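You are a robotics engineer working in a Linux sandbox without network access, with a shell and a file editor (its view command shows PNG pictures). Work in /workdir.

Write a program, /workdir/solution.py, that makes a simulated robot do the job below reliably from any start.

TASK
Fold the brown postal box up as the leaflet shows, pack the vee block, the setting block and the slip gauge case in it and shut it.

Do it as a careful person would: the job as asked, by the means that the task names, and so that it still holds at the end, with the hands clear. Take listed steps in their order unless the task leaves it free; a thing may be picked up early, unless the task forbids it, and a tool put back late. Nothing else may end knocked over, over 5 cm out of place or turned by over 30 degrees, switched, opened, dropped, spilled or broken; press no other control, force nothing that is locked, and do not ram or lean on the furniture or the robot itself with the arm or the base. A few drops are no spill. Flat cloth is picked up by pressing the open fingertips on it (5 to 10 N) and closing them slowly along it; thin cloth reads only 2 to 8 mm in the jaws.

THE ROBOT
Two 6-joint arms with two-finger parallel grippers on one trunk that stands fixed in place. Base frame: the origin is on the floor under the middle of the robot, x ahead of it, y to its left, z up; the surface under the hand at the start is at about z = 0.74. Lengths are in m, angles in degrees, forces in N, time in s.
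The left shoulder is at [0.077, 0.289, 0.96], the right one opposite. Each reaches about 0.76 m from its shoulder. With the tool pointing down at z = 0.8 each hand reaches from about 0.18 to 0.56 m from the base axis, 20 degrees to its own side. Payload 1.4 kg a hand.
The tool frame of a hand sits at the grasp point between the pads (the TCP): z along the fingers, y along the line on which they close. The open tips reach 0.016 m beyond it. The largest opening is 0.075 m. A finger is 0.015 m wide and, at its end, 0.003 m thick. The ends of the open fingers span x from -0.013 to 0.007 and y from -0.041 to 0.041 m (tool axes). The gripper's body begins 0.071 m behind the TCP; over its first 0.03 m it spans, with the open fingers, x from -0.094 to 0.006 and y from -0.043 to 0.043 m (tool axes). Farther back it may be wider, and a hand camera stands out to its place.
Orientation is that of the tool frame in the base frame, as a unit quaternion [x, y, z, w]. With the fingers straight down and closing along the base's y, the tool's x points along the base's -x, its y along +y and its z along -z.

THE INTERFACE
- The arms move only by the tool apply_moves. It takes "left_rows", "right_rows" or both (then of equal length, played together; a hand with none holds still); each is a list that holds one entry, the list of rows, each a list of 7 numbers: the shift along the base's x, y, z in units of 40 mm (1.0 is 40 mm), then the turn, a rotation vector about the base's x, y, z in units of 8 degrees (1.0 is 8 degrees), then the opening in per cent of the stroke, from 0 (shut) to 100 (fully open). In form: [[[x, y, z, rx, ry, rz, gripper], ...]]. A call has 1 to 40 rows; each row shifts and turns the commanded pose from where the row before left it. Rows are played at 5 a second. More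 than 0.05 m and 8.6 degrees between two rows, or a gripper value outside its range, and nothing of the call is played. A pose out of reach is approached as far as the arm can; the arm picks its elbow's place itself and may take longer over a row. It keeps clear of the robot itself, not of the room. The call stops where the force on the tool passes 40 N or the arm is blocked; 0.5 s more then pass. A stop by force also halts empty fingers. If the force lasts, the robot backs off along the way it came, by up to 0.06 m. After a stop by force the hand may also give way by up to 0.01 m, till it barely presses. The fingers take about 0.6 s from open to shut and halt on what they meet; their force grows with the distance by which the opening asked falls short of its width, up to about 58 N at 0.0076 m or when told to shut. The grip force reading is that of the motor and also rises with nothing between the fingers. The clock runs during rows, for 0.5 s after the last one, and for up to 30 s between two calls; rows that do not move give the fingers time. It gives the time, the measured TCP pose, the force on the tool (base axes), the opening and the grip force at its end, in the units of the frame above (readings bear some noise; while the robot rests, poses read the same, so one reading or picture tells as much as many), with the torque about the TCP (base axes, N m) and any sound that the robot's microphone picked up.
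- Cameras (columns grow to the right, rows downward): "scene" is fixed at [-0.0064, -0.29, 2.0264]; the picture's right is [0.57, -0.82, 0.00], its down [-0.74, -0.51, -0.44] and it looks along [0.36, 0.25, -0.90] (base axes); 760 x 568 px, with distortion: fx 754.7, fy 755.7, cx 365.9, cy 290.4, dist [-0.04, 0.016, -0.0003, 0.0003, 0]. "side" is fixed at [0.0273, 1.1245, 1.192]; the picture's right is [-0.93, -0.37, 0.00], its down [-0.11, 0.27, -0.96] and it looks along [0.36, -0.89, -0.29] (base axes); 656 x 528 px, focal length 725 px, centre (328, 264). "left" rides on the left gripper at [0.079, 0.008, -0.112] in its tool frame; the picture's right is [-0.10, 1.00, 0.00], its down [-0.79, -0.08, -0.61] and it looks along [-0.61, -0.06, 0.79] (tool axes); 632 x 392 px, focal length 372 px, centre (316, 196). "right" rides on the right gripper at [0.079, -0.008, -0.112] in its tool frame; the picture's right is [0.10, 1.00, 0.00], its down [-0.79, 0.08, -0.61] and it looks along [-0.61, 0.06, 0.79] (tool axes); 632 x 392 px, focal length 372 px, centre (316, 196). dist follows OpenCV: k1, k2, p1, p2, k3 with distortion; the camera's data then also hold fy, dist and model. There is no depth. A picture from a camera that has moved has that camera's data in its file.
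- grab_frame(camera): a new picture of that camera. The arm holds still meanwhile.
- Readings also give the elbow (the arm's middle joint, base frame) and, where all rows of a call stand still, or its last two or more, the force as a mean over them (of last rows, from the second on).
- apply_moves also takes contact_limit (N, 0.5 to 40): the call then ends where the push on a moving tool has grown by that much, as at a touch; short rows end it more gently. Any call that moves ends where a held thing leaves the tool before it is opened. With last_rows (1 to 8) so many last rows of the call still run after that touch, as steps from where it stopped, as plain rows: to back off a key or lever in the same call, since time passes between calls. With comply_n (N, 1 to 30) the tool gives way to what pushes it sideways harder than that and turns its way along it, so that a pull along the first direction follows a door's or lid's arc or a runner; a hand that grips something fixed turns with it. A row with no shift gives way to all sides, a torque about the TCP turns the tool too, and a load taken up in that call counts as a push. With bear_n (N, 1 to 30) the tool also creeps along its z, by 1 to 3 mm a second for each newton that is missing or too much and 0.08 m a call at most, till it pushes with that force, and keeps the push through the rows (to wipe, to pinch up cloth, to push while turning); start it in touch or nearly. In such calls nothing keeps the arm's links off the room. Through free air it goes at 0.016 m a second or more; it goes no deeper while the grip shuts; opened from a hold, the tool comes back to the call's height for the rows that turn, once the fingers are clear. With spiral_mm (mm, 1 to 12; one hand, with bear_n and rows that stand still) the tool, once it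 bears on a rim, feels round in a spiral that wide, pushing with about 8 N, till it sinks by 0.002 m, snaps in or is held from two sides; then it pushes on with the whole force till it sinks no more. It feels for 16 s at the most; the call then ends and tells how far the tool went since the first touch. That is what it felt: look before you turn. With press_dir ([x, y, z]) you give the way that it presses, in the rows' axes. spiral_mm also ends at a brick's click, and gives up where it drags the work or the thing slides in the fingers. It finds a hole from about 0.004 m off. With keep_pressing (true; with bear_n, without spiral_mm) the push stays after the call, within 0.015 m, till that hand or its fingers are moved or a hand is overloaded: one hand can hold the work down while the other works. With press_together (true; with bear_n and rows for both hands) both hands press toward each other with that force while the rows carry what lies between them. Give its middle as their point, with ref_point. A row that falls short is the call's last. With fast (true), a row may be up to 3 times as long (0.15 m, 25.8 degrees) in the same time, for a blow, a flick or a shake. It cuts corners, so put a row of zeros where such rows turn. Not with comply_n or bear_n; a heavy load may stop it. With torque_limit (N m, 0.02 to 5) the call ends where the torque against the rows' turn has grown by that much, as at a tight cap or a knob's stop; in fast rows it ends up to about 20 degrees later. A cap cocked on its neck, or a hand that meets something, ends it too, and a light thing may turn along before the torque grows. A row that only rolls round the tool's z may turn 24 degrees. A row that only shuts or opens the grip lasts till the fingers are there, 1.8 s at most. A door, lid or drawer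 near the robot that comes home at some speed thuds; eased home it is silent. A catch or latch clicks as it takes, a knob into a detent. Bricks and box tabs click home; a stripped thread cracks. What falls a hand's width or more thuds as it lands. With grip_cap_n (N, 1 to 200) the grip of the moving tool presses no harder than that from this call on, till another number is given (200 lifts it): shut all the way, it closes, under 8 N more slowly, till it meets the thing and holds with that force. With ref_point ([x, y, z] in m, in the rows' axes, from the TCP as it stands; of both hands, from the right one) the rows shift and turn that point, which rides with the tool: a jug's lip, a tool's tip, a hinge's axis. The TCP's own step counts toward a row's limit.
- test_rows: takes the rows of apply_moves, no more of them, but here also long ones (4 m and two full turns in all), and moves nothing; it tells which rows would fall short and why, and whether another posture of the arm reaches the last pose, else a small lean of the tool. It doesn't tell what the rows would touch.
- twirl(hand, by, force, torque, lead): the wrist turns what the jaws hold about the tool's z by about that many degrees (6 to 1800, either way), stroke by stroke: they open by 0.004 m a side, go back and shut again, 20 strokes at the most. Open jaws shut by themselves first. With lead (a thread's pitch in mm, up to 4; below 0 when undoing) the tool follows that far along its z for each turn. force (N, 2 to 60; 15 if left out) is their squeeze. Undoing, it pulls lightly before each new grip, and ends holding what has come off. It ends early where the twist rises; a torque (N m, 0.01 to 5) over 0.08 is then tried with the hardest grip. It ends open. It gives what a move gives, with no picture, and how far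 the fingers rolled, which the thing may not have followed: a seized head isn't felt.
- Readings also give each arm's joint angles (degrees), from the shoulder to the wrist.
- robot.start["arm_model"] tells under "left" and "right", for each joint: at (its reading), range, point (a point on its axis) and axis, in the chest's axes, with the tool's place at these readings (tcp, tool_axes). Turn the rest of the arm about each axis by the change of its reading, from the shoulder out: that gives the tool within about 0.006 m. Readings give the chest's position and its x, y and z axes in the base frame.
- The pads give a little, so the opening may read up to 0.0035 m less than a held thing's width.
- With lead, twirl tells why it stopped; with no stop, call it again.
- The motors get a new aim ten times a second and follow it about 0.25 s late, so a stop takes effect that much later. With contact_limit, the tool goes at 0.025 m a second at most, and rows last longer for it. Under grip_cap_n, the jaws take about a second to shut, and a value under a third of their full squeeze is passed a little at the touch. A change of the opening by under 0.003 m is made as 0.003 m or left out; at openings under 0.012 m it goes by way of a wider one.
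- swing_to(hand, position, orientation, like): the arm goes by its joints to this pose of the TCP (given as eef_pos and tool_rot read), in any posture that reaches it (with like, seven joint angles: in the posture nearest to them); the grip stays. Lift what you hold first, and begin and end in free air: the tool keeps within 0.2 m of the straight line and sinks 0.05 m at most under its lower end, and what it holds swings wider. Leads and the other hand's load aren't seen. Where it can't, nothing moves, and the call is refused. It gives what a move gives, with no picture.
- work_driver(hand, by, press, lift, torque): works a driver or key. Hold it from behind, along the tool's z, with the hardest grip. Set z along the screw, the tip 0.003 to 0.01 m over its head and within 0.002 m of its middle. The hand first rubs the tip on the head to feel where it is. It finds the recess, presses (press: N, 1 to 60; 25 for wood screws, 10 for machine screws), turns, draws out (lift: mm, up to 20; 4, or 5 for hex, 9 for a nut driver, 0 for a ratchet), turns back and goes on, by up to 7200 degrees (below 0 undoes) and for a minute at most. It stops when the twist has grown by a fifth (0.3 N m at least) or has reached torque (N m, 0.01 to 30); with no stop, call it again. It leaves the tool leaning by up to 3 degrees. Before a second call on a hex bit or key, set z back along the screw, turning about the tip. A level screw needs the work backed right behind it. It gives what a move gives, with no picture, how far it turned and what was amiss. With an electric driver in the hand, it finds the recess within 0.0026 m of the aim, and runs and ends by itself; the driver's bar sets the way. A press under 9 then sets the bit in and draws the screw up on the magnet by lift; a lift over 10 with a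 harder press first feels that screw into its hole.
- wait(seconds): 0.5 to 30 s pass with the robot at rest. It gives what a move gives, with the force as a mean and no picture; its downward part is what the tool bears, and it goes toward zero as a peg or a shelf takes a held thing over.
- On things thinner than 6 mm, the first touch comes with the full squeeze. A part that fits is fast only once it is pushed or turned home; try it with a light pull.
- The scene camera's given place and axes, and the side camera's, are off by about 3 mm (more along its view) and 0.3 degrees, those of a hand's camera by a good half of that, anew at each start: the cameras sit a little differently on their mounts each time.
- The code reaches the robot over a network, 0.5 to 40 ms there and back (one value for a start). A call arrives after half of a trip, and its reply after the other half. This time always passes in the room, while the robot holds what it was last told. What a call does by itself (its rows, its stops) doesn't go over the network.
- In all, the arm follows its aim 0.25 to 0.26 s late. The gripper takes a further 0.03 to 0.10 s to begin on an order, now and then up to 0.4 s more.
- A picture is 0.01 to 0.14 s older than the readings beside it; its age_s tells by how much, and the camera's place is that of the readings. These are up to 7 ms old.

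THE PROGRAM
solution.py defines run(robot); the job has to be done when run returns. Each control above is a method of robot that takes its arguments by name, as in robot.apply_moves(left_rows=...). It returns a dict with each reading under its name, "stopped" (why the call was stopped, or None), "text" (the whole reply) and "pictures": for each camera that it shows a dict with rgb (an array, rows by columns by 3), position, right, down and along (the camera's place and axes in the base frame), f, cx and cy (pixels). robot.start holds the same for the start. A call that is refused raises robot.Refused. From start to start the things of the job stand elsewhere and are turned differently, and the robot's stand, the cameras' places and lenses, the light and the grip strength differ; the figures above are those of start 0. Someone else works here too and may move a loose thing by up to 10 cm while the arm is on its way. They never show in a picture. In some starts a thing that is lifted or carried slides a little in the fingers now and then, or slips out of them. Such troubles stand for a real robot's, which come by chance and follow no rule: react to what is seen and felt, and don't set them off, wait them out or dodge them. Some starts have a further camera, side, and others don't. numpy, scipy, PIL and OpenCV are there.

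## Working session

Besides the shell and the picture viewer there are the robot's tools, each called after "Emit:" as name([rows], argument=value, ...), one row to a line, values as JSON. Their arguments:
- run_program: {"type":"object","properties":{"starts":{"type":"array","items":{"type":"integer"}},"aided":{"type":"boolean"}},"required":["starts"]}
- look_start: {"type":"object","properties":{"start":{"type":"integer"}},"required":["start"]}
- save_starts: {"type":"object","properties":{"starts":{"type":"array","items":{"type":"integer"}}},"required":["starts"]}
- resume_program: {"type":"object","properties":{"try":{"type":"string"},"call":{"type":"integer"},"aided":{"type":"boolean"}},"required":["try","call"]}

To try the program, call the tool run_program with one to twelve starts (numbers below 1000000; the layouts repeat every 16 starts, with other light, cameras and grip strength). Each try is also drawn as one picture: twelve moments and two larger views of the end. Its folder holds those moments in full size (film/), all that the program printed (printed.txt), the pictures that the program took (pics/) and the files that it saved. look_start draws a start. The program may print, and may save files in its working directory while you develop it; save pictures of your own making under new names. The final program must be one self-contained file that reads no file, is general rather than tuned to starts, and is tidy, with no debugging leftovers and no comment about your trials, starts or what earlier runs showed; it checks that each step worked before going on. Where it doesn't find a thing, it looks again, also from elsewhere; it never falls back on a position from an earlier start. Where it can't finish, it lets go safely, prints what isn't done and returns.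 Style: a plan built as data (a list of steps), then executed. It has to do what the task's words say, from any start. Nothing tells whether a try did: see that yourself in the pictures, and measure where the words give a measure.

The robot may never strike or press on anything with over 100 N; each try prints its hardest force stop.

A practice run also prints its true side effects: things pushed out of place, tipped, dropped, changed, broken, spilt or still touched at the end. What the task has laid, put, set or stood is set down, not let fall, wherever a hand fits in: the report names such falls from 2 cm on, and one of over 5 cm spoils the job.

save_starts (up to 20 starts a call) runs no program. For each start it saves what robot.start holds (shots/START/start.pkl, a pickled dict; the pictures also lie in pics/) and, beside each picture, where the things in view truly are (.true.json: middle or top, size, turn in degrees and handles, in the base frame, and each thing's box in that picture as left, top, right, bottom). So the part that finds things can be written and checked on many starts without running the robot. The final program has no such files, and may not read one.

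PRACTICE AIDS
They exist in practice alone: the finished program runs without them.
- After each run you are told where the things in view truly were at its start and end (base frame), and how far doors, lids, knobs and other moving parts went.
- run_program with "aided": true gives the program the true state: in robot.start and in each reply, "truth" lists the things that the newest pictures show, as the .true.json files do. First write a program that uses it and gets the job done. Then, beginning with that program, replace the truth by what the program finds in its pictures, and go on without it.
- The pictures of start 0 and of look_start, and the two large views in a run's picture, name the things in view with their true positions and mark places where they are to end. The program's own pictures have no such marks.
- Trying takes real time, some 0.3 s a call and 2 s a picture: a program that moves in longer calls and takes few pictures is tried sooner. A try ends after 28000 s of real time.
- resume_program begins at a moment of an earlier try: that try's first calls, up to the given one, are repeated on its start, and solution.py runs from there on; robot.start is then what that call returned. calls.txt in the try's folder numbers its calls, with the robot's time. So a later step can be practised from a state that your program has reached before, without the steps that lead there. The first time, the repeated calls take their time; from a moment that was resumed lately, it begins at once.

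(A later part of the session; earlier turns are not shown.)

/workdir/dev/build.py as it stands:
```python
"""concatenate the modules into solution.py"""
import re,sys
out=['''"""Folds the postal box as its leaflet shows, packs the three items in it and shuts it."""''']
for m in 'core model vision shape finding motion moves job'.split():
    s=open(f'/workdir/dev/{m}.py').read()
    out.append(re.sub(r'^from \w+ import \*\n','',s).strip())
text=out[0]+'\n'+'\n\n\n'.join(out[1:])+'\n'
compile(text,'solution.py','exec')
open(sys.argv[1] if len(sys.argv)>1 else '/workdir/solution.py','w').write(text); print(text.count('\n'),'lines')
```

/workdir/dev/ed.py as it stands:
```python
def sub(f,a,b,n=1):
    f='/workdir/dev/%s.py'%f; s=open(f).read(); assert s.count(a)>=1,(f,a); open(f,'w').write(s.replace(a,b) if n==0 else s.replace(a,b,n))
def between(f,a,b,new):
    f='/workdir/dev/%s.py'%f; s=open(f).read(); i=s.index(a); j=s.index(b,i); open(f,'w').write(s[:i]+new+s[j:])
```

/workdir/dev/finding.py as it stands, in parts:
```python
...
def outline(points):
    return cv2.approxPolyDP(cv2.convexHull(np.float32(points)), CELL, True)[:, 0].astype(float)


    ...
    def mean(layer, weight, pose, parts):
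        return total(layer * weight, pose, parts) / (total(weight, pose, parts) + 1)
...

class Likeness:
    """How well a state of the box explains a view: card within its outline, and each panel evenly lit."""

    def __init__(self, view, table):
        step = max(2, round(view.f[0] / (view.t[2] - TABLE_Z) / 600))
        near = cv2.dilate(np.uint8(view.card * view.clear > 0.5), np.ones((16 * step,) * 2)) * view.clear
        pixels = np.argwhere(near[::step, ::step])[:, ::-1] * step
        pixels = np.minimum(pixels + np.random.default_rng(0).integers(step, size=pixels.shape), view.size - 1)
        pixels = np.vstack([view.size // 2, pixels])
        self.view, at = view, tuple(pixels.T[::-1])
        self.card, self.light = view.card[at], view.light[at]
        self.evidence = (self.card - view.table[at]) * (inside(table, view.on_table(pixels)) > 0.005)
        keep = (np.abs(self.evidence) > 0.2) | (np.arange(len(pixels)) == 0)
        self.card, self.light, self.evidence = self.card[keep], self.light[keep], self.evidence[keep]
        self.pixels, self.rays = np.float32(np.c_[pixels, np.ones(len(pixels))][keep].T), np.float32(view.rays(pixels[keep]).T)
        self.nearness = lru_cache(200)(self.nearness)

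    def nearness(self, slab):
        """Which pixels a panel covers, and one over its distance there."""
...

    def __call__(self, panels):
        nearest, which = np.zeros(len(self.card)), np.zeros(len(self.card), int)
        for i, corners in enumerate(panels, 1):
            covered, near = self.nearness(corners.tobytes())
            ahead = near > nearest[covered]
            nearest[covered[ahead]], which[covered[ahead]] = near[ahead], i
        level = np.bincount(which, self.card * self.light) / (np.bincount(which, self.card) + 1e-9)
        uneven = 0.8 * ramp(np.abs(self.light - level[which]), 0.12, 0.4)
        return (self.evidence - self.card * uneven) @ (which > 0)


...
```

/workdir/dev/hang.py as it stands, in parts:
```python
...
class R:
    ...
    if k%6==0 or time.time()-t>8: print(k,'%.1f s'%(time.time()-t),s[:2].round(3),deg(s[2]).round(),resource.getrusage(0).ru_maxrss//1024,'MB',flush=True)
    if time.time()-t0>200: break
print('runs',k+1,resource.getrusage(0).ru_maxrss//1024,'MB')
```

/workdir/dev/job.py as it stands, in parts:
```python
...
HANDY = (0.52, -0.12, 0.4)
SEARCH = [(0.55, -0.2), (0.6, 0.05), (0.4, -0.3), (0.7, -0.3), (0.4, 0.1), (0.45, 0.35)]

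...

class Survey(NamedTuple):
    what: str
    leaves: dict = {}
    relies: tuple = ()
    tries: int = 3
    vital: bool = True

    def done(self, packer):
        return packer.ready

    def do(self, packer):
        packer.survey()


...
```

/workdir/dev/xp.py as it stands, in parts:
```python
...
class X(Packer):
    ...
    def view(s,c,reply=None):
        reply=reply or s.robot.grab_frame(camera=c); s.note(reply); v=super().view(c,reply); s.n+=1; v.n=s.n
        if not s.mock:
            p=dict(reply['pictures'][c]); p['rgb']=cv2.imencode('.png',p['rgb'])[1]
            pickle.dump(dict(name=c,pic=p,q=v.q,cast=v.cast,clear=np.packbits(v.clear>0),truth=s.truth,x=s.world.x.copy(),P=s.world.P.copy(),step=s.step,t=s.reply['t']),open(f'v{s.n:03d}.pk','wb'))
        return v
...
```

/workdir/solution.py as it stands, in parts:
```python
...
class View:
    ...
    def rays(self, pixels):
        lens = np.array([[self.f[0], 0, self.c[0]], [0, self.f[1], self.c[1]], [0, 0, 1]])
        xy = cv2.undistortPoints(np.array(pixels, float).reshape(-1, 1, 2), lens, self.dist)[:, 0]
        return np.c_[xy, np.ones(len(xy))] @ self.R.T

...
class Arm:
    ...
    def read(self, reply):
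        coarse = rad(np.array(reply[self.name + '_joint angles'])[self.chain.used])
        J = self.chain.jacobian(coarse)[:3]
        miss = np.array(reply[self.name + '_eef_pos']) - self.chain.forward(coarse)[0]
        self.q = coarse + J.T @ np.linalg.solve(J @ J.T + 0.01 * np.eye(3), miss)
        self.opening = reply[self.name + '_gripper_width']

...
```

```bash
cd /workdir/dev; grep -n "self.view\b\|self.pixels\|self.rays\|nearness" finding.py xp.py; python3 - <<'E'
from ed import *
between('finding',"        self.pixels, self.rays = np.float32(","    def __call__(self, panels):",
"""        places, rays = np.float32(np.c_[pixels, np.ones(len(pixels))][keep].T), np.float32(view.rays(pixels[keep]).T)
        self.nearness = lru_cache(200)(partial(nearness, view, places, rays))

""")
sub('finding',"        self.view, at = view, tuple(pixels.T[::-1])","        at = tuple(pixels.T[::-1])")
sub('finding',"class Likeness:",'''def nearness(view, pixels, rays, slab):
    """Which of these pixels a panel covers, and one over its distance there."""
    corners = np.frombuffer(slab).reshape(-1, 3)
    hull = np.insert(view.outline(corners)[:, 0] / 16, 2, 1, 1)
    covered = np.flatnonzero((np.float32(np.cross(hull, np.roll(hull, -1, 0))) @ pixels).min(0) > 0)
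    normal, depths = corners[1] - corners[0], (corners - view.t) @ view.R[:, 2]
    slant = normal / (normal @ (corners.mean(0) - view.t) + 1e-15)
    return covered, np.clip(slant @ rays[:, covered], 1 / depths.max(), 1 / depths.min())


class Likeness:''')
sub('job',"SEARCH = [(0.55, -0.2), (0.6, 0.05), (0.4, -0.3), (0.7, -0.3), (0.4, 0.1), (0.45, 0.35)]",
"SEARCH = [*product((0.5, 0.41, 0.59, 0.32, 0.68), [-0.1]), (0.55, -0.2), (0.6, 0.05), (0.5, 0.05), (0.4, -0.3), (0.7, -0.3),\n          (0.4, 0.1), (0.45, 0.35)]")
s=open('job.py').read(); i=s.index('class Survey'); open('job.py','w').write(s[:i]+s[i:].replace('tries: int = 3','tries: int = 4',1))
E
cd ..; python3 dev/build.py; awk 'length>140' solution.py; diff dev/old/run199/solution.py solution.py; sed -i 's/>200: break/>75: break/' dev/hang.py; timeout 150 python3 dev/hang.py
```

```text
finding.py:139:        self.view, at = view, tuple(pixels.T[::-1])
finding.py:144:        self.pixels, self.rays = np.float32(np.c_[pixels, np.ones(len(pixels))][keep].T), np.float32(view.rays(pixels[keep]).T)
finding.py:145:        self.nearness = lru_cache(200)(self.nearness)
finding.py:147:    def nearness(self, slab):
finding.py:150:        hull = np.insert(self.view.outline(corners)[:, 0] / 16, 2, 1, 1)
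finding.py:151:        covered = np.flatnonzero((np.float32(np.cross(hull, np.roll(hull, -1, 0))) @ self.pixels).min(0) > 0)
finding.py:152:        normal, depths = corners[1] - corners[0], (corners - self.view.t) @ self.view.R[:, 2]
finding.py:153:        slant = normal / (normal @ (corners.mean(0) - self.view.t) + 1e-15)
finding.py:154:        return covered, np.clip(slant @ self.rays[:, covered], 1 / depths.max(), 1 / depths.min())
finding.py:159:            covered, near = self.nearness(corners.tobytes())
2378 lines
870a871,880
> def nearness(view, pixels, rays, slab):
>     """Which of these pixels a panel covers, and one over its distance there."""
>     corners = np.frombuffer(slab).reshape(-1, 3)
>     hull = np.insert(view.outline(corners)[:, 0] / 16, 2, 1, 1)
>     covered = np.flatnonzero((np.float32(np.cross(hull, np.roll(hull, -1, 0))) @ pixels).min(0) > 0)
>     normal, depths = corners[1] - corners[0], (corners - view.t) @ view.R[:, 2]
>     slant = normal / (normal @ (corners.mean(0) - view.t) + 1e-15)
>     return covered, np.clip(slant @ rays[:, covered], 1 / depths.max(), 1 / depths.min())
> 
> 
880c890
<         self.view, at = view, tuple(pixels.T[::-1])
---
>         at = tuple(pixels.T[::-1])
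885,895c895,896
<         self.pixels, self.rays = np.float32(np.c_[pixels, np.ones(len(pixels))][keep].T), np.float32(view.rays(pixels[keep]).T)
<         self.nearness = lru_cache(200)(self.nearness)
< 
<     def nearness(self, slab):
<         """Which pixels a panel covers, and one over its distance there."""
<         corners = np.frombuffer(slab).reshape(-1, 3)
<         hull = np.insert(self.view.outline(corners)[:, 0] / 16, 2, 1, 1)
<         covered = np.flatnonzero((np.float32(np.cross(hull, np.roll(hull, -1, 0))) @ self.pixels).min(0) > 0)
<         normal, depths = corners[1] - corners[0], (corners - self.view.t) @ self.view.R[:, 2]
<         slant = normal / (normal @ (corners.mean(0) - self.view.t) + 1e-15)
<         return covered, np.clip(slant @ self.rays[:, covered], 1 / depths.max(), 1 / depths.min())
---
>         places, rays = np.float32(np.c_[pixels, np.ones(len(pixels))][keep].T), np.float32(view.rays(pixels[keep]).T)
>         self.nearness = lru_cache(200)(partial(nearness, view, places, rays))
1784c1785,1786
< SEARCH = [(0.55, -0.2), (0.6, 0.05), (0.4, -0.3), (0.7, -0.3), (0.4, 0.1), (0.45, 0.35)]
---
> SEARCH = [*product((0.5, 0.41, 0.59, 0.32, 0.68), [-0.1]), (0.55, -0.2), (0.6, 0.05), (0.5, 0.05), (0.4, -0.3), (0.7, -0.3),
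>           (0.4, 0.1), (0.45, 0.35)]
2186c2188
<     tries: int = 3
---
>     tries: int = 4
['front', 'top', 'inner', 'back', 'lid', 'flap', 'side+', 'side-', 'front ear+', 'front ear-', 'back ear+', 'back ear-', 'wing+', 'wing-']
0 2.6 s [0.452 0.097] 21.0 198 MB
6 2.5 s [0.453 0.098] 22.0 205 MB
9 11.3 s [0.452 0.094] 21.0 207 MB
12 2.6 s [0.45  0.096] 20.0 209 MB
18 2.2 s [0.451 0.108] 21.0 210 MB
19 9.8 s [0.455 0.101] 23.0 210 MB
runs 24 213 MB
```

```bash
cd /workdir; grep -c "^def nearness" solution.py; mkdir -p dev/old/run204; cp solution.py dev/*.py dev/old/run204/
```

```text
1
```

Emit:
run_program(starts=[90013,90007,90005,90000,90001,90002,90009,90010,90012,90003,90006,90015])

```text
start 90013: the program ran to its end; ended at 1155 s after 517 calls; force stops 0; side effects: none; picture: runs/204_start90013/film.png
truly, at the start (base frame, m): brown postal box middle [0.387, 0.067, 0.741], turned -58.0 degrees; vee block middle [0.435, -0.087, 0.752], turned -70.0 degrees; brown postal box inside top [0.389, 0.067, 0.743], turned -58.0 degrees; setting block middle [0.521, -0.191, 0.75], turned 27.0 degrees; slip gauge case middle [0.309, -0.175, 0.751], turned -102.0 degrees; brown postal box front wall middle [0.31, 0.019, 0.741], turned to -0.0 degrees (shut 90.0, open 0.0); brown postal box left side middle [0.334, 0.152, 0.741], turned to 0.0 degrees (shut 90.0, open 0.0); brown postal box left front ear middle [0.257, 0.103, 0.741], turned to 0.0 degrees (shut 90.0, open 0.0); brown postal box wall top middle [0.291, 0.007, 0.741], turned to 0.0 degrees (shut 90.0, open 0.0); brown postal box inner wall middle [0.273, -0.005, 0.741], turned to 0.0 degrees (shut 90.0, open 0.0); brown postal box back wall middle [0.465, 0.114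, 0.741], turned to -0.0 degrees (shut 90.0, open 0.0); brown postal box left back ear middle [0.411, 0.199, 0.741], turned to 0.0 degrees (shut 90.0, open 0.0); brown postal box right front ear middle [0.363, -0.067, 0.741], turned to 0.0 degrees (shut 90.0, open 0.0); brown postal box right side middle [0.441, -0.019, 0.741], turned to 0.0 degrees (shut 90.0, open 0.0); brown postal box right back ear middle [0.517, 0.029, 0.741], turned to 0.0 degrees (shut 90.0, open 0.0); brown postal box lid middle [0.537, 0.16, 0.741], turned to 0.0 degrees (shut 90.0, open 0.0)
truly, at the end (base frame, m): brown postal box middle [0.402, 0.072, 0.741], turned -13.0 degrees; vee block middle [0.433, 0.035, 0.755], turned -103.0 degrees; brown postal box inside top [0.403, 0.074, 0.743], turned -13.0 degrees; setting block middle [0.369, 0.049, 0.753], turned -13.0 degrees; slip gauge case middle [0.404, 0.115, 0.754], turned -13.0 degrees; brown postal box left back ear middle [0.36, 0.152, 0.759], turned to 89.4 degrees (shut 90.0, open 0.0); brown postal box back wall middle [0.419, 0.143, 0.761], turned to 86.9 degrees (shut 90.0, open 0.0); brown postal box left lid wing middle [0.33, 0.094, 0.762], turned to 96.6 degrees (shut 90.0, open 0.0); brown postal box left side middle [0.323, 0.09, 0.761], turned to 92.0 degrees (shut 90.0, open 0.0); brown postal box wall top middle [0.387, 0.005, 0.779], turned to 90.2 degrees (shut 90.0, open 0.0); brown postal box right back ear middle [0.476, 0.125, 0.76], turned to 89.3 degrees (shut 90.0, open 0.0); brown postal box lid middle [0.404, 0.079, 0.776], turned to 95.8 degrees (shut 90.0, open 0.0); brown postal box front wall middle [0.386, 0.002, 0.761], turned to 89.2 degrees (shut 90.0, open 0.0); brown postal box left front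 ear middle [0.331, 0.018, 0.759], turned to 89.5 degrees (shut 90.0, open 0.0); brown postal box inner wall middle [0.387, 0.009, 0.761], turned to 88.8 degrees (shut 90.0, open 0.0); brown postal box lid flap middle [0.389, 0.013, 0.758], turned to 83.5 degrees (shut 90.0, open 0.0)
truly, parts that move: brown postal box front wall turns from 90 (shut) to 0 (open) degrees: -0 at the start, -0 to 90.8 on the way, 89.2 at the end; brown postal box left side turns from 90 (shut) to 0 (open) degrees: 0 at the start, 0 to 146.4 on the way, 92 at the end; brown postal box left front ear turns from 90 (shut) to 0 (open) degrees: 0 at the start, -33.2 to 93 on the way, 89.5 at the end; brown postal box wall top turns from 90 (shut) to 0 (open) degrees: 0 at the start, 0 to 98 on the way, 90.2 at the end; brown postal box inner wall turns from 90 (shut) to 0 (open) degrees: 0 at the start, 0 to 112.6 on the way, 88.8 at the end; brown postal box back wall turns from 90 (shut) to 0 (open) degrees: -0 at the start, -0.2 to 90.7 on the way, 86.9 at the end; brown postal box left back ear turns from 90 (shut) to 0 (open) degrees: 0 at the start, -29.7 to 89.4 on the way, 89.4 at the end; brown postal box right front ear turns from 90 (shut) to 0 (open) degrees: 0 at the start, -33.8 to 93 on the way, 89.5 at the end

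start 90007: the program ran to its end; ended at 1212 s after 535 calls; force stops 0; side effects: none; picture: runs/204_start90007/film.png
truly, at the start (base frame, m): brown postal box middle [0.376, 0.185, 0.741], turned -56.0 degrees; vee block middle [0.565, -0.147, 0.752], turned -65.0 degrees; brown postal box inside top [0.377, 0.186, 0.743], turned -56.0 degrees; setting block middle [0.505, -0.09, 0.75], turned 25.0 degrees; slip gauge case middle [0.554, 0.016, 0.751], turned 26.0 degrees; brown postal box left front ear middle [0.244, 0.216, 0.741], turned to 0.0 degrees (shut 90.0, open 0.0); brown postal box front wall middle [0.301, 0.134, 0.741], turned to -0.0 degrees (shut 90.0, open 0.0); brown postal box wall top middle [0.282, 0.121, 0.741], turned to 0.0 degrees (shut 90.0, open 0.0); brown postal box inner wall middle [0.264, 0.109, 0.741], turned to 0.0 degrees (shut 90.0, open 0.0); brown postal box left side middle [0.319, 0.268, 0.741], turned to 0.0 degrees (shut 90.0, open 0.0); brown postal box right front ear middle [0.356, 0.05, 0.741], turned to 0.0 degrees (shut 90.0, open 0.0); brown postal box left back ear middle [0.394, 0.318, 0.741], turned to 0.0 degrees (shut 90.0, open 0.0); brown postal box right side middle [0.432, 0.102, 0.741], turned to 0.0 degrees (shut 90.0, open 0.0); brown postal box back wall middle [0.451, 0.236, 0.741], turned to -0.0 degrees (shut 90.0, open 0.0); brown postal box right back ear middle [0.507, 0.152, 0.741], turned to 0.0 degrees (shut 90.0, open 0.0); brown postal box left lid wing middle [0.472, 0.361, 0.741], turned to 0.0 degrees (shut 90.0, open 0.0)
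truly, at the end (base frame, m): brown postal box middle [0.441, 0.071, 0.741], turned -13.0 degrees; vee block middle [0.475, 0.036, 0.755], turned -103.0 degrees; brown postal box inside top [0.442, 0.073, 0.743], turned -13.0 degrees; setting block middle [0.405, 0.048, 0.753], turned -13.0 degrees; slip gauge case middle [0.453, 0.108, 0.754], turned -11.0 degrees; brown postal box left back ear middle [0.399, 0.151, 0.76], turned to 89.4 degrees (shut 90.0, open 0.0); brown postal box back wall middle [0.458, 0.142, 0.761], turned to 87.4 degrees (shut 90.0, open 0.0); brown postal box left lid wing middle [0.37, 0.093, 0.762], turned to 99.1 degrees (shut 90.0, open 0.0); brown postal box left side middle [0.363, 0.089, 0.761], turned to 91.8 degrees (shut 90.0, open 0.0); brown postal box wall top middle [0.426, 0.004, 0.779], turned to 91.8 degrees (shut 90.0, open 0.0); brown postal box lid middle [0.443, 0.078, 0.776], turned to 95.4 degrees (shut 90.0, open 0.0); brown postal box left front ear middle [0.37, 0.017, 0.76], turned to 89.5 degrees (shut 90.0, open 0.0); brown postal box right back ear middle [0.515, 0.124, 0.76], turned to 89.3 degrees (shut 90.0, open 0.0); brown postal box front wall middle [0.425, 0.001, 0.761], turned to 89.2 degrees (shut 90.0, open 0.0); brown postal box inner wall middle [0.427, 0.008, 0.761], turned to 87.2 degrees (shut 90.0, open 0.0); brown postal box lid flap middle [0.428, 0.012, 0.758], turned to 84.0 degrees (shut 90.0, open 0.0)
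truly, parts that move: brown postal box left front ear turns from 90 (shut) to 0 (open) degrees: 0 at the start, -34.8 to 90 on the way, 89.5 at the end; brown postal box front wall turns from 90 (shut) to 0 (open) degrees: -0 at the start, -0.1 to 90.7 on the way, 89.2 at the end; brown postal box wall top turns from 90 (shut) to 0 (open) degrees: 0 at the start, 0 to 97.9 on the way, 91.8 at the end; brown postal box inner wall turns from 90 (shut) to 0 (open) degrees: 0 at the start, 0 to 114.7 on the way, 87.2 at the end; brown postal box left side turns from 90 (shut) to 0 (open) degrees: 0 at the start, 0 to 149 on the way, 91.8 at the end; brown postal box right front ear turns from 90 (shut) to 0 (open) degrees: 0 at the start, -36.5 to 90 on the way, 89.5 at the end; brown postal box left back ear turns from 90 (shut) to 0 (open) degrees: 0 at the start, -30 to 89.4 on the way, 89.4 at the end; brown postal box right side turns from 90 (shut) to 0 (open) degrees: 0 at the start, 0 to 150.7 on the way, 90.8 at the end

start 90005: the program ran to its end; ended at 1264 s after 564 calls; force stops 0; side effects: none; picture: runs/204_start90005/film.png
truly, at the start (base frame, m): brown postal box middle [0.327, 0.159, 0.741], turned 156.0 degrees; vee block middle [0.552, 0.074, 0.752], turned 115.0 degrees; brown postal box inside top [0.326, 0.157, 0.743], turned 156.0 degrees; setting block middle [0.387, -0.158, 0.75], turned -143.0 degrees; slip gauge case middle [0.68, 0.029, 0.751], turned -40.0 degrees; brown postal box lid middle [0.255, -0.002, 0.741], turned to -0.0 degrees (shut 90.0, open 0.0); brown postal box lid flap middle [0.222, -0.076, 0.741], turned to 0.0 degrees (shut 90.0, open 0.0); brown postal box left lid wing middle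 [0.338, -0.041, 0.741], turned to 0.0 degrees (shut 90.0, open 0.0); brown postal box front wall middle [0.364, 0.242, 0.741], turned to -0.0 degrees (shut 90.0, open 0.0); brown postal box wall top middle [0.373, 0.262, 0.741], turned to -0.0 degrees (shut 90.0, open 0.0); brown postal box inner wall middle [0.382, 0.282, 0.741], turned to 0.0 degrees (shut 90.0, open 0.0); brown postal box back wall middle [0.29, 0.076, 0.741], turned to -0.0 degrees (shut 90.0, open 0.0); brown postal box right lid wing middle [0.171, 0.033, 0.741], turned to 0.0 degrees (shut 90.0, open 0.0); brown postal box right front ear middle [0.272, 0.283, 0.741], turned to 0.0 degrees (shut 90.0, open 0.0); brown postal box left back ear middle [0.382, 0.036, 0.741], turned to 0.0 degrees (shut 90.0, open 0.0); brown postal box left front ear middle [0.456, 0.202, 0.741], turned to -0.0 degrees (shut 90.0, open 0.0)
truly, at the end (base frame, m): brown postal box middle [0.402, 0.073, 0.741], turned -13.0 degrees; vee block middle [0.429, 0.04, 0.755], turned 77.0 degrees; brown postal box inside top [0.402, 0.075, 0.743], turned -13.0 degrees; setting block middle [0.361, 0.056, 0.753], turned 167.0 degrees; slip gauge case middle [0.404, 0.114, 0.754], turned -14.0 degrees; box leaflet middle [0.566, 0.438, 0.873], turned -69.0 degrees; brown postal box left back ear middle [0.36, 0.153, 0.759], turned to 89.4 degrees (shut 90.0, open 0.0); brown postal box back wall middle [0.418, 0.144, 0.761], turned to 86.9 degrees (shut 90.0, open 0.0); brown postal box left side middle [0.323, 0.092, 0.761], turned to 92.0 degrees (shut 90.0, open 0.0); brown postal box wall top middle [0.386, 0.006, 0.779], turned to 89.8 degrees (shut 90.0, open 0.0); brown postal box lid middle [0.403, 0.08, 0.776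], turned to 95.8 degrees (shut 90.0, open 0.0); brown postal box front wall middle [0.385, 0.003, 0.761], turned to 89.2 degrees (shut 90.0, open 0.0); brown postal box left front ear middle [0.33, 0.02, 0.759], turned to 89.5 degrees (shut 90.0, open 0.0); brown postal box inner wall middle [0.386, 0.01, 0.761], turned to 89.1 degrees (shut 90.0, open 0.0); brown postal box lid flap middle [0.387, 0.014, 0.758], turned to 83.5 degrees (shut 90.0, open 0.0); brown postal box right side middle [0.48, 0.054, 0.761], turned to 91.1 degrees (shut 90.0, open 0.0)
truly, parts that move: brown postal box lid turns from 90 (shut) to 0 (open) degrees: -0 at the start, -0.9 to 95.8 on the way, 95.8 at the end; brown postal box lid flap turns from 90 (shut) to 0 (open) degrees: 0 at the start, -1.5 to 102.3 on the way, 83.5 at the end; brown postal box left lid wing turns from 90 (shut) to 0 (open) degrees: 0 at the start, -0.1 to 140.7 on the way, 96.9 at the end; brown postal box front wall turns from 90 (shut) to 0 (open) degrees: -0 at the start, -0 to 90.7 on the way, 89.2 at the end; brown postal box wall top turns from 90 (shut) to 0 (open) degrees: -0 at the start, -0 to 97.9 on the way, 89.8 at the end; brown postal box inner wall turns from 90 (shut) to 0 (open) degrees: 0 at the start, 0 to 112.4 on the way, 89.1 at the end; brown postal box back wall turns from 90 (shut) to 0 (open) degrees: -0 at the start, -0.2 to 90.7 on the way, 86.9 at the end; brown postal box right lid wing turns from 90 (shut) to 0 (open) degrees: 0 at the start, 0 to 151.7 on the way, 99.1 at the end
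pack the slip gauge case: stopped in row 5 (left hand): the held thing left the tool; the commanded pose is now the measured one

start 90000: the program ran to its end; ended at 1148 s after 494 calls; force stops 0; side effects: none; picture: runs/204_start90000/film.png
truly, at the start (base frame, m): brown postal box middle [0.37, 0.101, 0.741], turned 39.0 degrees; vee block middle [0.513, -0.14, 0.752], turned -109.0 degrees; brown postal box inside top [0.369, 0.102, 0.743], turned 39.0 degrees; setting block middle [0.63, -0.214, 0.75], turned -19.0 degrees; slip gauge case middle [0.442, -0.224, 0.751], turned 87.0 degrees; brown postal box left side middle [0.292, 0.038, 0.741], turned to 0.0 degrees (shut 90.0, open 0.0); brown postal box back wall middle [0.314, 0.171, 0.741], turned to -0.0 degrees (shut 90.0, open 0.0); brown postal box left back ear middle [0.236, 0.108, 0.741], turned to 0.0 degrees (shut 90.0, open 0.0); brown postal box front wall middle [0.427, 0.03, 0.741], turned to -0.0 degrees (shut 90.0, open 0.0); brown postal box left front ear middle [0.349, -0.034, 0.741], turned to 0.0 degrees (shut 90.0, open 0.0); brown postal box wall top middle [0.441, 0.012, 0.741], turned to 0.0 degrees (shut 90.0, open 0.0); brown postal box right side middle [0.449, 0.163, 0.741], turned to 0.0 degrees (shut 90.0, open 0.0); brown postal box inner wall middle [0.455, -0.005, 0.741], turned to 0.0 degrees (shut 90.0, open 0.0); brown postal box right back ear middle [0.393, 0.233, 0.741], turned to 0.0 degrees (shut 90.0, open 0.0); brown postal box lid middle [0.26, 0.238, 0.741], turned to 0.0 degrees (shut 90.0, open 0.0); brown postal box left lid wing middle [0.188, 0.183, 0.741], turned to 0.0 degrees (shut 90.0, open 0.0)
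truly, at the end (base frame, m): brown postal box middle [0.398, 0.073, 0.741], turned -12.0 degrees; vee block middle [0.432, 0.039, 0.755], turned -102.0 degrees; brown postal box inside top [0.398, 0.075, 0.743], turned -12.0 degrees; setting block middle [0.362, 0.051, 0.753], turned -12.0 degrees; slip gauge case middle [0.406, 0.109, 0.754], turned -10.0 degrees; brown postal box left back ear middle [0.354, 0.152, 0.759], turned to 89.4 degrees (shut 90.0, open 0.0); brown postal box back wall middle [0.413, 0.144, 0.761], turned to 86.9 degrees (shut 90.0, open 0.0); brown postal box left lid wing middle [0.325, 0.094, 0.762], turned to 98.3 degrees (shut 90.0, open 0.0); brown postal box left side middle [0.319, 0.09, 0.761], turned to 91.9 degrees (shut 90.0, open 0.0); brown postal box right back ear middle [0.47, 0.128, 0.76], turned to 89.3 degrees (shut 90.0, open 0.0); brown postal box wall top middle [0.383, 0.006, 0.779], turned to 89.6 degrees (shut 90.0, open 0.0); brown postal box lid middle [0.399, 0.08, 0.776], turned to 95.6 degrees (shut 90.0, open 0.0); brown postal box front wall middle [0.383, 0.003, 0.761], turned to 89.2 degrees (shut 90.0, open 0.0); brown postal box left front ear middle [0.327, 0.018, 0.759], turned to 89.5 degrees (shut 90.0, open 0.0); brown postal box inner wall middle [0.384, 0.01, 0.761], turned to 89.3 degrees (shut 90.0, open 0.0); brown postal box lid flap middle [0.385, 0.014, 0.759], turned to 83.7 degrees (shut 90.0, open 0.0)
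truly, parts that move: brown postal box left side turns from 90 (shut) to 0 (open) degrees: 0 at the start, -0.7 to 149.3 on the way, 91.9 at the end; brown postal box back wall turns from 90 (shut) to 0 (open) degrees: -0 at the start, -0.3 to 90.7 on the way, 86.9 at the end; brown postal box left back ear turns from 90 (shut) to 0 (open) degrees: 0 at the start, -36.4 to 93.8 on the way, 89.4 at the end; brown postal box front wall turns from 90 (shut) to 0 (open) degrees: -0 at the start, -0 to 90.7 on the way, 89.2 at the end; brown postal box left front ear turns from 90 (shut) to 0 (open) degrees: 0 at the start, -40 to 91.1 on the way, 89.5 at the end; brown postal box wall top turns from 90 (shut) to 0 (open) degrees: 0 at the start, 0 to 97.9 on the way, 89.6 at the end; brown postal box right side turns from 90 (shut) to 0 (open) degrees: 0 at the start, 0 to 148.6 on the way, 89.9 at the end; brown postal box inner wall turns from 90 (shut) to 0 (open) degrees: 0 at the start, 0 to 113 on the way, 89.3 at the end

start 90001: the program ran to its end; ended at 1312 s after 597 calls; force stops 1, the hardest at 40 N; side effects: none; picture: runs/204_start90001/film.png
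truly, at the start (base frame, m): brown postal box middle [0.343, 0.082, 0.741], turned 138.0 degrees; vee block middle [0.474, 0.008, 0.752], turned 50.0 degrees; brown postal box inside top [0.342, 0.08, 0.743], turned 138.0 degrees; setting block middle [0.447, -0.17, 0.75], turned 129.0 degrees; slip gauge case middle [0.571, -0.044, 0.751], turned 41.0 degrees; brown postal box left lid wing middle [0.291, -0.112, 0.741], turned to 0.0 degrees (shut 90.0, open 0.0); brown postal box left back ear middle [0.358, -0.052, 0.741], turned to 0.0 degrees (shut 90.0, open 0.0); brown postal box lid middle [0.225, -0.05, 0.741], turned to -0.0 degrees (shut 90.0, open 0.0); brown postal box lid flap middle [0.171, -0.11, 0.741], turned to -0.0 degrees (shut 90.0, open 0.0); brown postal box right side middle [0.268, 0.149, 0.741], turned to 0.0 degrees (shut 90.0, open 0.0); brown postal box right front ear middle [0.329, 0.217, 0.741], turned to 0.0 degrees (shut 90.0, open 0.0); brown postal box back wall middle [0.282, 0.014, 0.741], turned to -0.0 degrees (shut 90.0, open 0.0); brown postal box front wall middle [0.403, 0.149, 0.741], turned to -0.0 degrees (shut 90.0, open 0.0); brown postal box right back ear middle [0.208, 0.082, 0.741], turned to 0.0 degrees (shut 90.0, open 0.0); brown postal box wall top middle [0.418, 0.166, 0.741], turned to 0.0 degrees (shut 90.0, open 0.0); brown postal box inner wall middle [0.433, 0.182, 0.741], turned to 0.0 degrees (shut 90.0, open 0.0)
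truly, at the end (base frame, m): brown postal box middle [0.398, 0.073, 0.741], turned -13.0 degrees; vee block middle [0.428, 0.042, 0.755], turned -12.0 degrees; brown postal box inside top [0.398, 0.075, 0.743], turned -13.0 degrees; slip gauge case middle [0.405, 0.108, 0.754], turned -12.0 degrees; brown postal box left back ear middle [0.356, 0.153, 0.759], turned to 89.4 degrees (shut 90.0, open 0.0); box leaflet middle [0.606, 0.417, 0.873], turned -43.0 degrees; brown postal box back wall middle [0.414, 0.144, 0.761], turned to 86.7 degrees (shut 90.0, open 0.0); brown postal box left lid wing middle [0.326, 0.095, 0.765], turned to 98.5 degrees (shut 90.0, open 0.0); brown postal box left side middle [0.319, 0.091, 0.761], turned to 92.0 degrees (shut 90.0, open 0.0); brown postal box lid middle [0.399, 0.08, 0.779], turned to 93.4 degrees (shut 90.0, open 0.0); brown postal box right back ear middle [0.471, 0.127, 0.759], turned to 89.4 degrees (shut 90.0, open 0.0); brown postal box wall top middle [0.382, 0.006, 0.779], turned to 90.8 degrees (shut 90.0, open 0.0); brown postal box front wall middle [0.382, 0.003, 0.761], turned to 89.2 degrees (shut 90.0, open 0.0); brown postal box left front ear middle [0.327, 0.019, 0.759], turned to 89.5 degrees (shut 90.0, open 0.0); brown postal box inner wall middle [0.383, 0.01, 0.761], turned to 88.1 degrees (shut 90.0, open 0.0); brown postal box lid flap middle [0.384, 0.014, 0.764], turned to 85.7 degrees (shut 90.0, open 0.0)
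truly, parts that move: brown postal box left lid wing turns from 90 (shut) to 0 (open) degrees: 0 at the start, -0.1 to 145.6 on the way, 98.5 at the end; brown postal box left back ear turns from 90 (shut) to 0 (open) degrees: 0 at the start, -35.9 to 89.4 on the way, 89.4 at the end; brown postal box lid turns from 90 (shut) to 0 (open) degrees: -0 at the start, -0.9 to 93.4 on the way, 93.4 at the end; brown postal box lid flap turns from 90 (shut) to 0 (open) degrees: -0 at the start, -1.4 to 120.8 on the way, 85.7 at the end; brown postal box right side turns from 90 (shut) to 0 (open) degrees: 0 at the start, 0 to 148.3 on the way, 91.9 at the end; brown postal box right front ear turns from 90 (shut) to 0 (open) degrees: 0 at the start, -36.2 to 91.9 on the way, 89.5 at the end; brown postal box back wall turns from 90 (shut) to 0 (open) degrees: -0 at the start, -0.3 to 90.7 on the way, 86.7 at the end; brown postal box front wall turns from 90 (shut) to 0 (open) degrees: -0 at the start, -0 to 90.7 on the way, 89.2 at the end
fold the side- over: stopped in row 3 (left hand): the force on the tool passed its limit at 40 N (the readings are from after the stop); the commanded pose is now the measured one
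pack the setting block: the setting block is not in the fingers

start 90002: the program ran to its end; ended at 1287 s after 591 calls; force stops 0; side effects: none; picture: runs/204_start90002/film.png
truly, at the start (base frame, m): brown postal box middle [0.536, 0.079, 0.741], turned 134.0 degrees; vee block middle [0.641, -0.195, 0.752], turned 4.0 degrees; brown postal box inside top [0.535, 0.078, 0.743], turned 134.0 degrees; setting block middle [0.576, -0.114, 0.75], turned 121.0 degrees; slip gauge case middle [0.718, -0.002, 0.751], turned 96.0 degrees; brown postal box right back ear middle [0.402, 0.088, 0.741], turned to 0.0 degrees (shut 90.0, open 0.0); brown postal box right lid wing middle [0.345, 0.019, 0.741], turned to 0.0 degrees (shut 90.0, open 0.0); brown postal box right side middle [0.466, 0.151, 0.741], turned to 0.0 degrees (shut 90.0, open 0.0); brown postal box back wall middle [0.471, 0.015, 0.741], turned to -0.0 degrees (shut 90.0, open 0.0); brown postal box lid middle [0.41, -0.044, 0.741], turned to -0.0 degrees (shut 90.0, open 0.0); brown postal box right front ear middle [0.532, 0.215, 0.741], turned to -0.0 degrees (shut 90.0, open 0.0); brown postal box lid flap middle [0.352, -0.101, 0.741], turned to -0.0 degrees (shut 90.0, open 0.0); brown postal box front wall middle [0.601, 0.142, 0.741], turned to -0.0 degrees (shut 90.0, open 0.0); brown postal box left lid wing middle [0.472, -0.111, 0.741], turned to 0.0 degrees (shut 90.0, open 0.0); brown postal box left back ear middle [0.542, -0.056, 0.741], turned to 0.0 degrees (shut 90.0, open 0.0); brown postal box wall top middle [0.617, 0.158, 0.741], turned to -0.0 degrees (shut 90.0, open 0.0)
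truly, at the end (base frame, m): brown postal box middle [0.459, 0.07, 0.741], turned -13.0 degrees; vee block middle [0.492, 0.037, 0.755], turned -13.0 degrees; brown postal box inside top [0.459, 0.072, 0.743], turned -13.0 degrees; setting block middle [0.422, 0.048, 0.753], turned 167.0 degrees; slip gauge case middle [0.468, 0.101, 0.754], turned -12.0 degrees; brown postal box left back ear middle [0.416, 0.15, 0.759], turned to 89.4 degrees (shut 90.0, open 0.0); brown postal box back wall middle [0.475, 0.141, 0.761], turned to 87.4 degrees (shut 90.0, open 0.0); brown postal box left lid wing middle [0.387, 0.091, 0.762], turned to 98.5 degrees (shut 90.0, open 0.0); brown postal box left side middle [0.38, 0.088, 0.761], turned to 92.0 degrees (shut 90.0, open 0.0); brown postal box wall top middle [0.443, 0.003, 0.779], turned to 90.8 degrees (shut 90.0, open 0.0); brown postal box left front ear middle [0.387, 0.016, 0.759], turned to 89.5 degrees (shut 90.0, open 0.0); brown postal box front wall middle [0.443, 0.0, 0.761], turned to 89.2 degrees (shut 90.0, open 0.0); brown postal box lid middle [0.46, 0.076, 0.776], turned to 95.5 degrees (shut 90.0, open 0.0); brown postal box inner wall middle [0.444, 0.007, 0.761], turned to 88.2 degrees (shut 90.0, open 0.0); brown postal box right back ear middle [0.532, 0.123, 0.76], turned to 89.3 degrees (shut 90.0, open 0.0); brown postal box lid flap middle [0.445, 0.011, 0.758], turned to 83.9 degrees (shut 90.0, open 0.0)
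truly, parts that move: brown postal box right back ear turns from 90 (shut) to 0 (open) degrees: 0 at the start, -24.8 to 89.3 on the way, 89.3 at the end; brown postal box right lid wing turns from 90 (shut) to 0 (open) degrees: 0 at the start, 0 to 146.6 on the way, 98.6 at the end; brown postal box right side turns from 90 (shut) to 0 (open) degrees: 0 at the start, 0 to 142.7 on the way, 90.9 at the end; brown postal box back wall turns from 90 (shut) to 0 (open) degrees: -0 at the start, -0.1 to 90.7 on the way, 87.4 at the end; brown postal box lid turns from 90 (shut) to 0 (open) degrees: -0 at the start, -0.3 to 95.5 on the way, 95.5 at the end; brown postal box right front ear turns from 90 (shut) to 0 (open) degrees: -0 at the start, -18.1 to 92.8 on the way, 89.5 at the end; brown postal box lid flap turns from 90 (shut) to 0 (open) degrees: -0 at the start, -1.4 to 120.7 on the way, 83.9 at the end; brown postal box front wall turns from 90 (shut) to 0 (open) degrees: -0 at the start, -0 to 90.7 on the way, 89.2 at the end

start 90009: the program ran to its end; ended at 1272 s after 575 calls; force stops 1, the hardest at 40 N; side effects: none; picture: runs/204_start90009/film.png
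truly, at the start (base frame, m): brown postal box middle [0.35, 0.055, 0.741], turned -30.0 degrees; vee block middle [0.491, -0.073, 0.752], turned 108.0 degrees; brown postal box inside top [0.351, 0.057, 0.743], turned -30.0 degrees; setting block middle [0.622, -0.153, 0.75], turned 74.0 degrees; slip gauge case middle [0.582, -0.021, 0.751], turned 125.0 degrees; brown postal box inner wall middle [0.282, -0.061, 0.741], turned to -0.0 degrees (shut 90.0, open 0.0); brown postal box wall top middle [0.293, -0.042, 0.741], turned to -0.0 degrees (shut 90.0, open 0.0); brown postal box right front ear middle [0.39, -0.074, 0.741], turned to 0.0 degrees (shut 90.0, open 0.0); brown postal box front wall middle [0.304, -0.023, 0.741], turned to -0.0 degrees (shut 90.0, open 0.0); brown postal box left side middle [0.263, 0.106, 0.741], turned to 0.0 degrees (shut 90.0, open 0.0); brown postal box left front ear middle [0.217, 0.027, 0.741], turned to -0.0 degrees (shut 90.0, open 0.0); brown postal box right side middle [0.437, 0.005, 0.741], turned to 0.0 degrees (shut 90.0, open 0.0); brown postal box left back ear middle [0.308, 0.184, 0.741], turned to 0.0 degrees (shut 90.0, open 0.0); brown postal box back wall middle [0.395, 0.134, 0.741], turned to -0.0 degrees (shut 90.0, open 0.0); brown postal box left lid wing middle [0.361, 0.256, 0.741], turned to 0.0 degrees (shut 90.0, open 0.0); brown postal box right back ear middle [0.482, 0.083, 0.741], turned to 0.0 degrees (shut 90.0, open 0.0)
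truly, at the end (base frame, m): brown postal box middle [0.398, 0.126, 0.741], turned 2.0 degrees; vee block middle [0.437, 0.103, 0.755], turned 93.0 degrees; brown postal box inside top [0.398, 0.128, 0.743], turned 2.0 degrees; setting block middle [0.363, 0.096, 0.753], turned 2.0 degrees; slip gauge case middle [0.393, 0.166, 0.754], turned -178.0 degrees; brown postal box left back ear middle [0.336, 0.192, 0.759], turned to 89.4 degrees (shut 90.0, open 0.0); brown postal box back wall middle [0.395, 0.199, 0.761], turned to 87.0 degrees (shut 90.0, open 0.0); brown postal box right back ear middle [0.454, 0.197, 0.76], turned to 89.3 degrees (shut 90.0, open 0.0); brown postal box lid middle [0.397, 0.133, 0.776], turned to 95.9 degrees (shut 90.0, open 0.0); brown postal box left lid wing middle [0.323, 0.128, 0.762], turned to 98.3 degrees (shut 90.0, open 0.0); brown postal box left side middle [0.317, 0.123, 0.761], turned to 92.0 degrees (shut 90.0, open 0.0); brown postal box right lid wing middle [0.473, 0.135, 0.762], turned to 97.5 degrees (shut 90.0, open 0.0); brown postal box right side middle [0.479, 0.13, 0.761], turned to 90.0 degrees (shut 90.0, open 0.0); brown postal box wall top middle [0.401, 0.058, 0.779], turned to 92.3 degrees (shut 90.0, open 0.0); brown postal box left front ear middle [0.343, 0.055, 0.759], turned to 89.5 degrees (shut 90.0, open 0.0); brown postal box lid flap middle [0.4, 0.066, 0.758], turned to 83.4 degrees (shut 90.0, open 0.0)
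truly, parts that move: brown postal box inner wall turns from 90 (shut) to 0 (open) degrees: -0 at the start, -0 to 112.3 on the way, 86.6 at the end; brown postal box wall top turns from 90 (shut) to 0 (open) degrees: -0 at the start, -0 to 98 on the way, 92.3 at the end; brown postal box right front ear turns from 90 (shut) to 0 (open) degrees: 0 at the start, -38.4 to 92.6 on the way, 89.5 at the end; brown postal box front wall turns from 90 (shut) to 0 (open) degrees: -0 at the start, -0.1 to 90.7 on the way, 89.2 at the end; brown postal box left side turns from 90 (shut) to 0 (open) degrees: 0 at the start, -0.8 to 143.3 on the way, 92 at the end; brown postal box left front ear turns from 90 (shut) to 0 (open) degrees: -0 at the start, -29.7 to 92.6 on the way, 89.5 at the end; brown postal box right side turns from 90 (shut) to 0 (open) degrees: 0 at the start, 0 to 148.6 on the way, 90 at the end; brown postal box left back ear turns from 90 (shut) to 0 (open) degrees: 0 at the start, -21 to 90 on the way, 89.4 at the end
turn the wing- in: the left hand fell short
turn the wing+ in: stopped in row 7 (right hand): the force on the tool passed its limit at 40 N (the readings are from after the stop); the commanded pose is now the measured one

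start 90010: the program ran to its end; ended at 1391 s after 601 calls; force stops 1, the hardest at 40 N; side effects: none; picture: runs/204_start90010/film.png
truly, at the start (base frame, m): brown postal box middle [0.454, 0.24, 0.741], turned -18.0 degrees; vee block middle [0.722, 0.026, 0.752], turned 140.0 degrees; brown postal box inside top [0.455, 0.242, 0.743], turned -18.0 degrees; setting block middle [0.466, -0.09, 0.75], turned 66.0 degrees; slip gauge case middle [0.558, 0.012, 0.751], turned 5.0 degrees; brown postal box left front ear middle [0.33, 0.184, 0.741], turned to 0.0 degrees (shut 90.0, open 0.0); brown postal box left side middle [0.358, 0.271, 0.741], turned to 0.0 degrees (shut 90.0, open 0.0); brown postal box front wall middle [0.426, 0.154, 0.741], turned to -0.0 degrees (shut 90.0, open 0.0); brown postal box wall top middle [0.419, 0.133, 0.741], turned to 0.0 degrees (shut 90.0, open 0.0); brown postal box left back ear middle [0.386, 0.357, 0.741], turned to 0.0 degrees (shut 90.0, open 0.0); brown postal box inner wall middle [0.412, 0.112, 0.741], turned to 0.0 degrees (shut 90.0, open 0.0); brown postal box back wall middle [0.482, 0.327, 0.741], turned to -0.0 degrees (shut 90.0, open 0.0); brown postal box right front ear middle [0.521, 0.122, 0.741], turned to 0.0 degrees (shut 90.0, open 0.0); brown postal box right side middle [0.55, 0.209, 0.741], turned to 0.0 degrees (shut 90.0, open 0.0); brown postal box left lid wing middle [0.423, 0.438, 0.741], turned to 0.0 degrees (shut 90.0, open 0.0); brown postal box lid middle [0.508, 0.408, 0.741], turned to 0.0 degrees (shut 90.0, open 0.0)
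truly, at the end (base frame, m): brown postal box middle [0.464, 0.069, 0.741], turned -13.0 degrees; vee block middle [0.763, -0.211, 0.752], turned 124.0 degrees; brown postal box inside top [0.464, 0.071, 0.743], turned -13.0 degrees; setting block middle [0.539, -0.174, 0.75], turned 14.0 degrees; slip gauge case middle [0.622, -0.107, 0.751], turned 12.0 degrees; brown postal box left lid wing middle [0.423, 0.23, 0.818], turned to 99.3 degrees (shut 90.0, open 0.0); brown postal box lid flap middle [0.509, 0.27, 0.86], turned to 57.6 degrees (shut 90.0, open 0.0); brown postal box lid middle [0.498, 0.22, 0.805], turned to 1.0 degrees (shut 90.0, open 0.0); brown postal box left back ear middle [0.421, 0.15, 0.76], turned to 87.0 degrees (shut 90.0, open 0.0); brown postal box right lid wing middle [0.569, 0.198, 0.817], turned to 99.2 degrees (shut 90.0, open 0.0); brown postal box back wall middle [0.483, 0.154, 0.753], turned to 36.7 degrees (shut 90.0, open 0.0); brown postal box left side middle [0.385, 0.087, 0.761], turned to 91.6 degrees (shut 90.0, open 0.0); brown postal box wall top middle [0.449, 0.002, 0.78], turned to 90.7 degrees (shut 90.0, open 0.0); brown postal box left front ear middle [0.393, 0.015, 0.76], turned to 89.5 degrees (shut 90.0, open 0.0); brown postal box front wall middle [0.448, -0.001, 0.761], turned to 89.2 degrees (shut 90.0, open 0.0); brown postal box inner wall middle [0.45, 0.006, 0.761], turned to 88.3 degrees (shut 90.0, open 0.0)
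truly, parts that move: brown postal box left front ear turns from 90 (shut) to 0 (open) degrees: 0 at the start, -33.8 to 91.5 on the way, 89.5 at the end; brown postal box left side turns from 90 (shut) to 0 (open) degrees: 0 at the start, -0.6 to 148.5 on the way, 91.6 at the end; brown postal box front wall turns from 90 (shut) to 0 (open) degrees: -0 at the start, -0.1 to 90.7 on the way, 89.2 at the end; brown postal box wall top turns from 90 (shut) to 0 (open) degrees: 0 at the start, 0 to 97.8 on the way, 90.7 at the end; brown postal box left back ear turns from 90 (shut) to 0 (open) degrees: 0 at the start, -28.5 to 88.9 on the way, 87 at the end; brown postal box inner wall turns from 90 (shut) to 0 (open) degrees: 0 at the start, 0 to 113.3 on the way, 88.3 at the end; brown postal box back wall turns from 90 (shut) to 0 (open) degrees: -0 at the start, -0.2 to 80.8 on the way, 36.7 at the end; brown postal box right front ear turns from 90 (shut) to 0 (open) degrees: 0 at the start, -35.5 to 90 on the way, 89.5 at the end
turn the front ear- in: stopped in row 7 (left hand): the force on the tool passed its limit at 40 N (the readings are from after the stop); the commanded pose is now the measured one
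pack the vee block: the vee block is out of reach
pack the vee block: the vee block is out of reach
pack the vee block: the vee block is out of reach
pack the vee block: the vee block is out of reach
pack the vee block: the vee block has been moved
pack the vee block: the vee block has been moved
pack the vee block: the vee block has been moved
pack the vee block: the vee block has been moved
not done: pack the vee block
not done: pack the setting block
not done: pack the slip gauge case
not done: shut the lid

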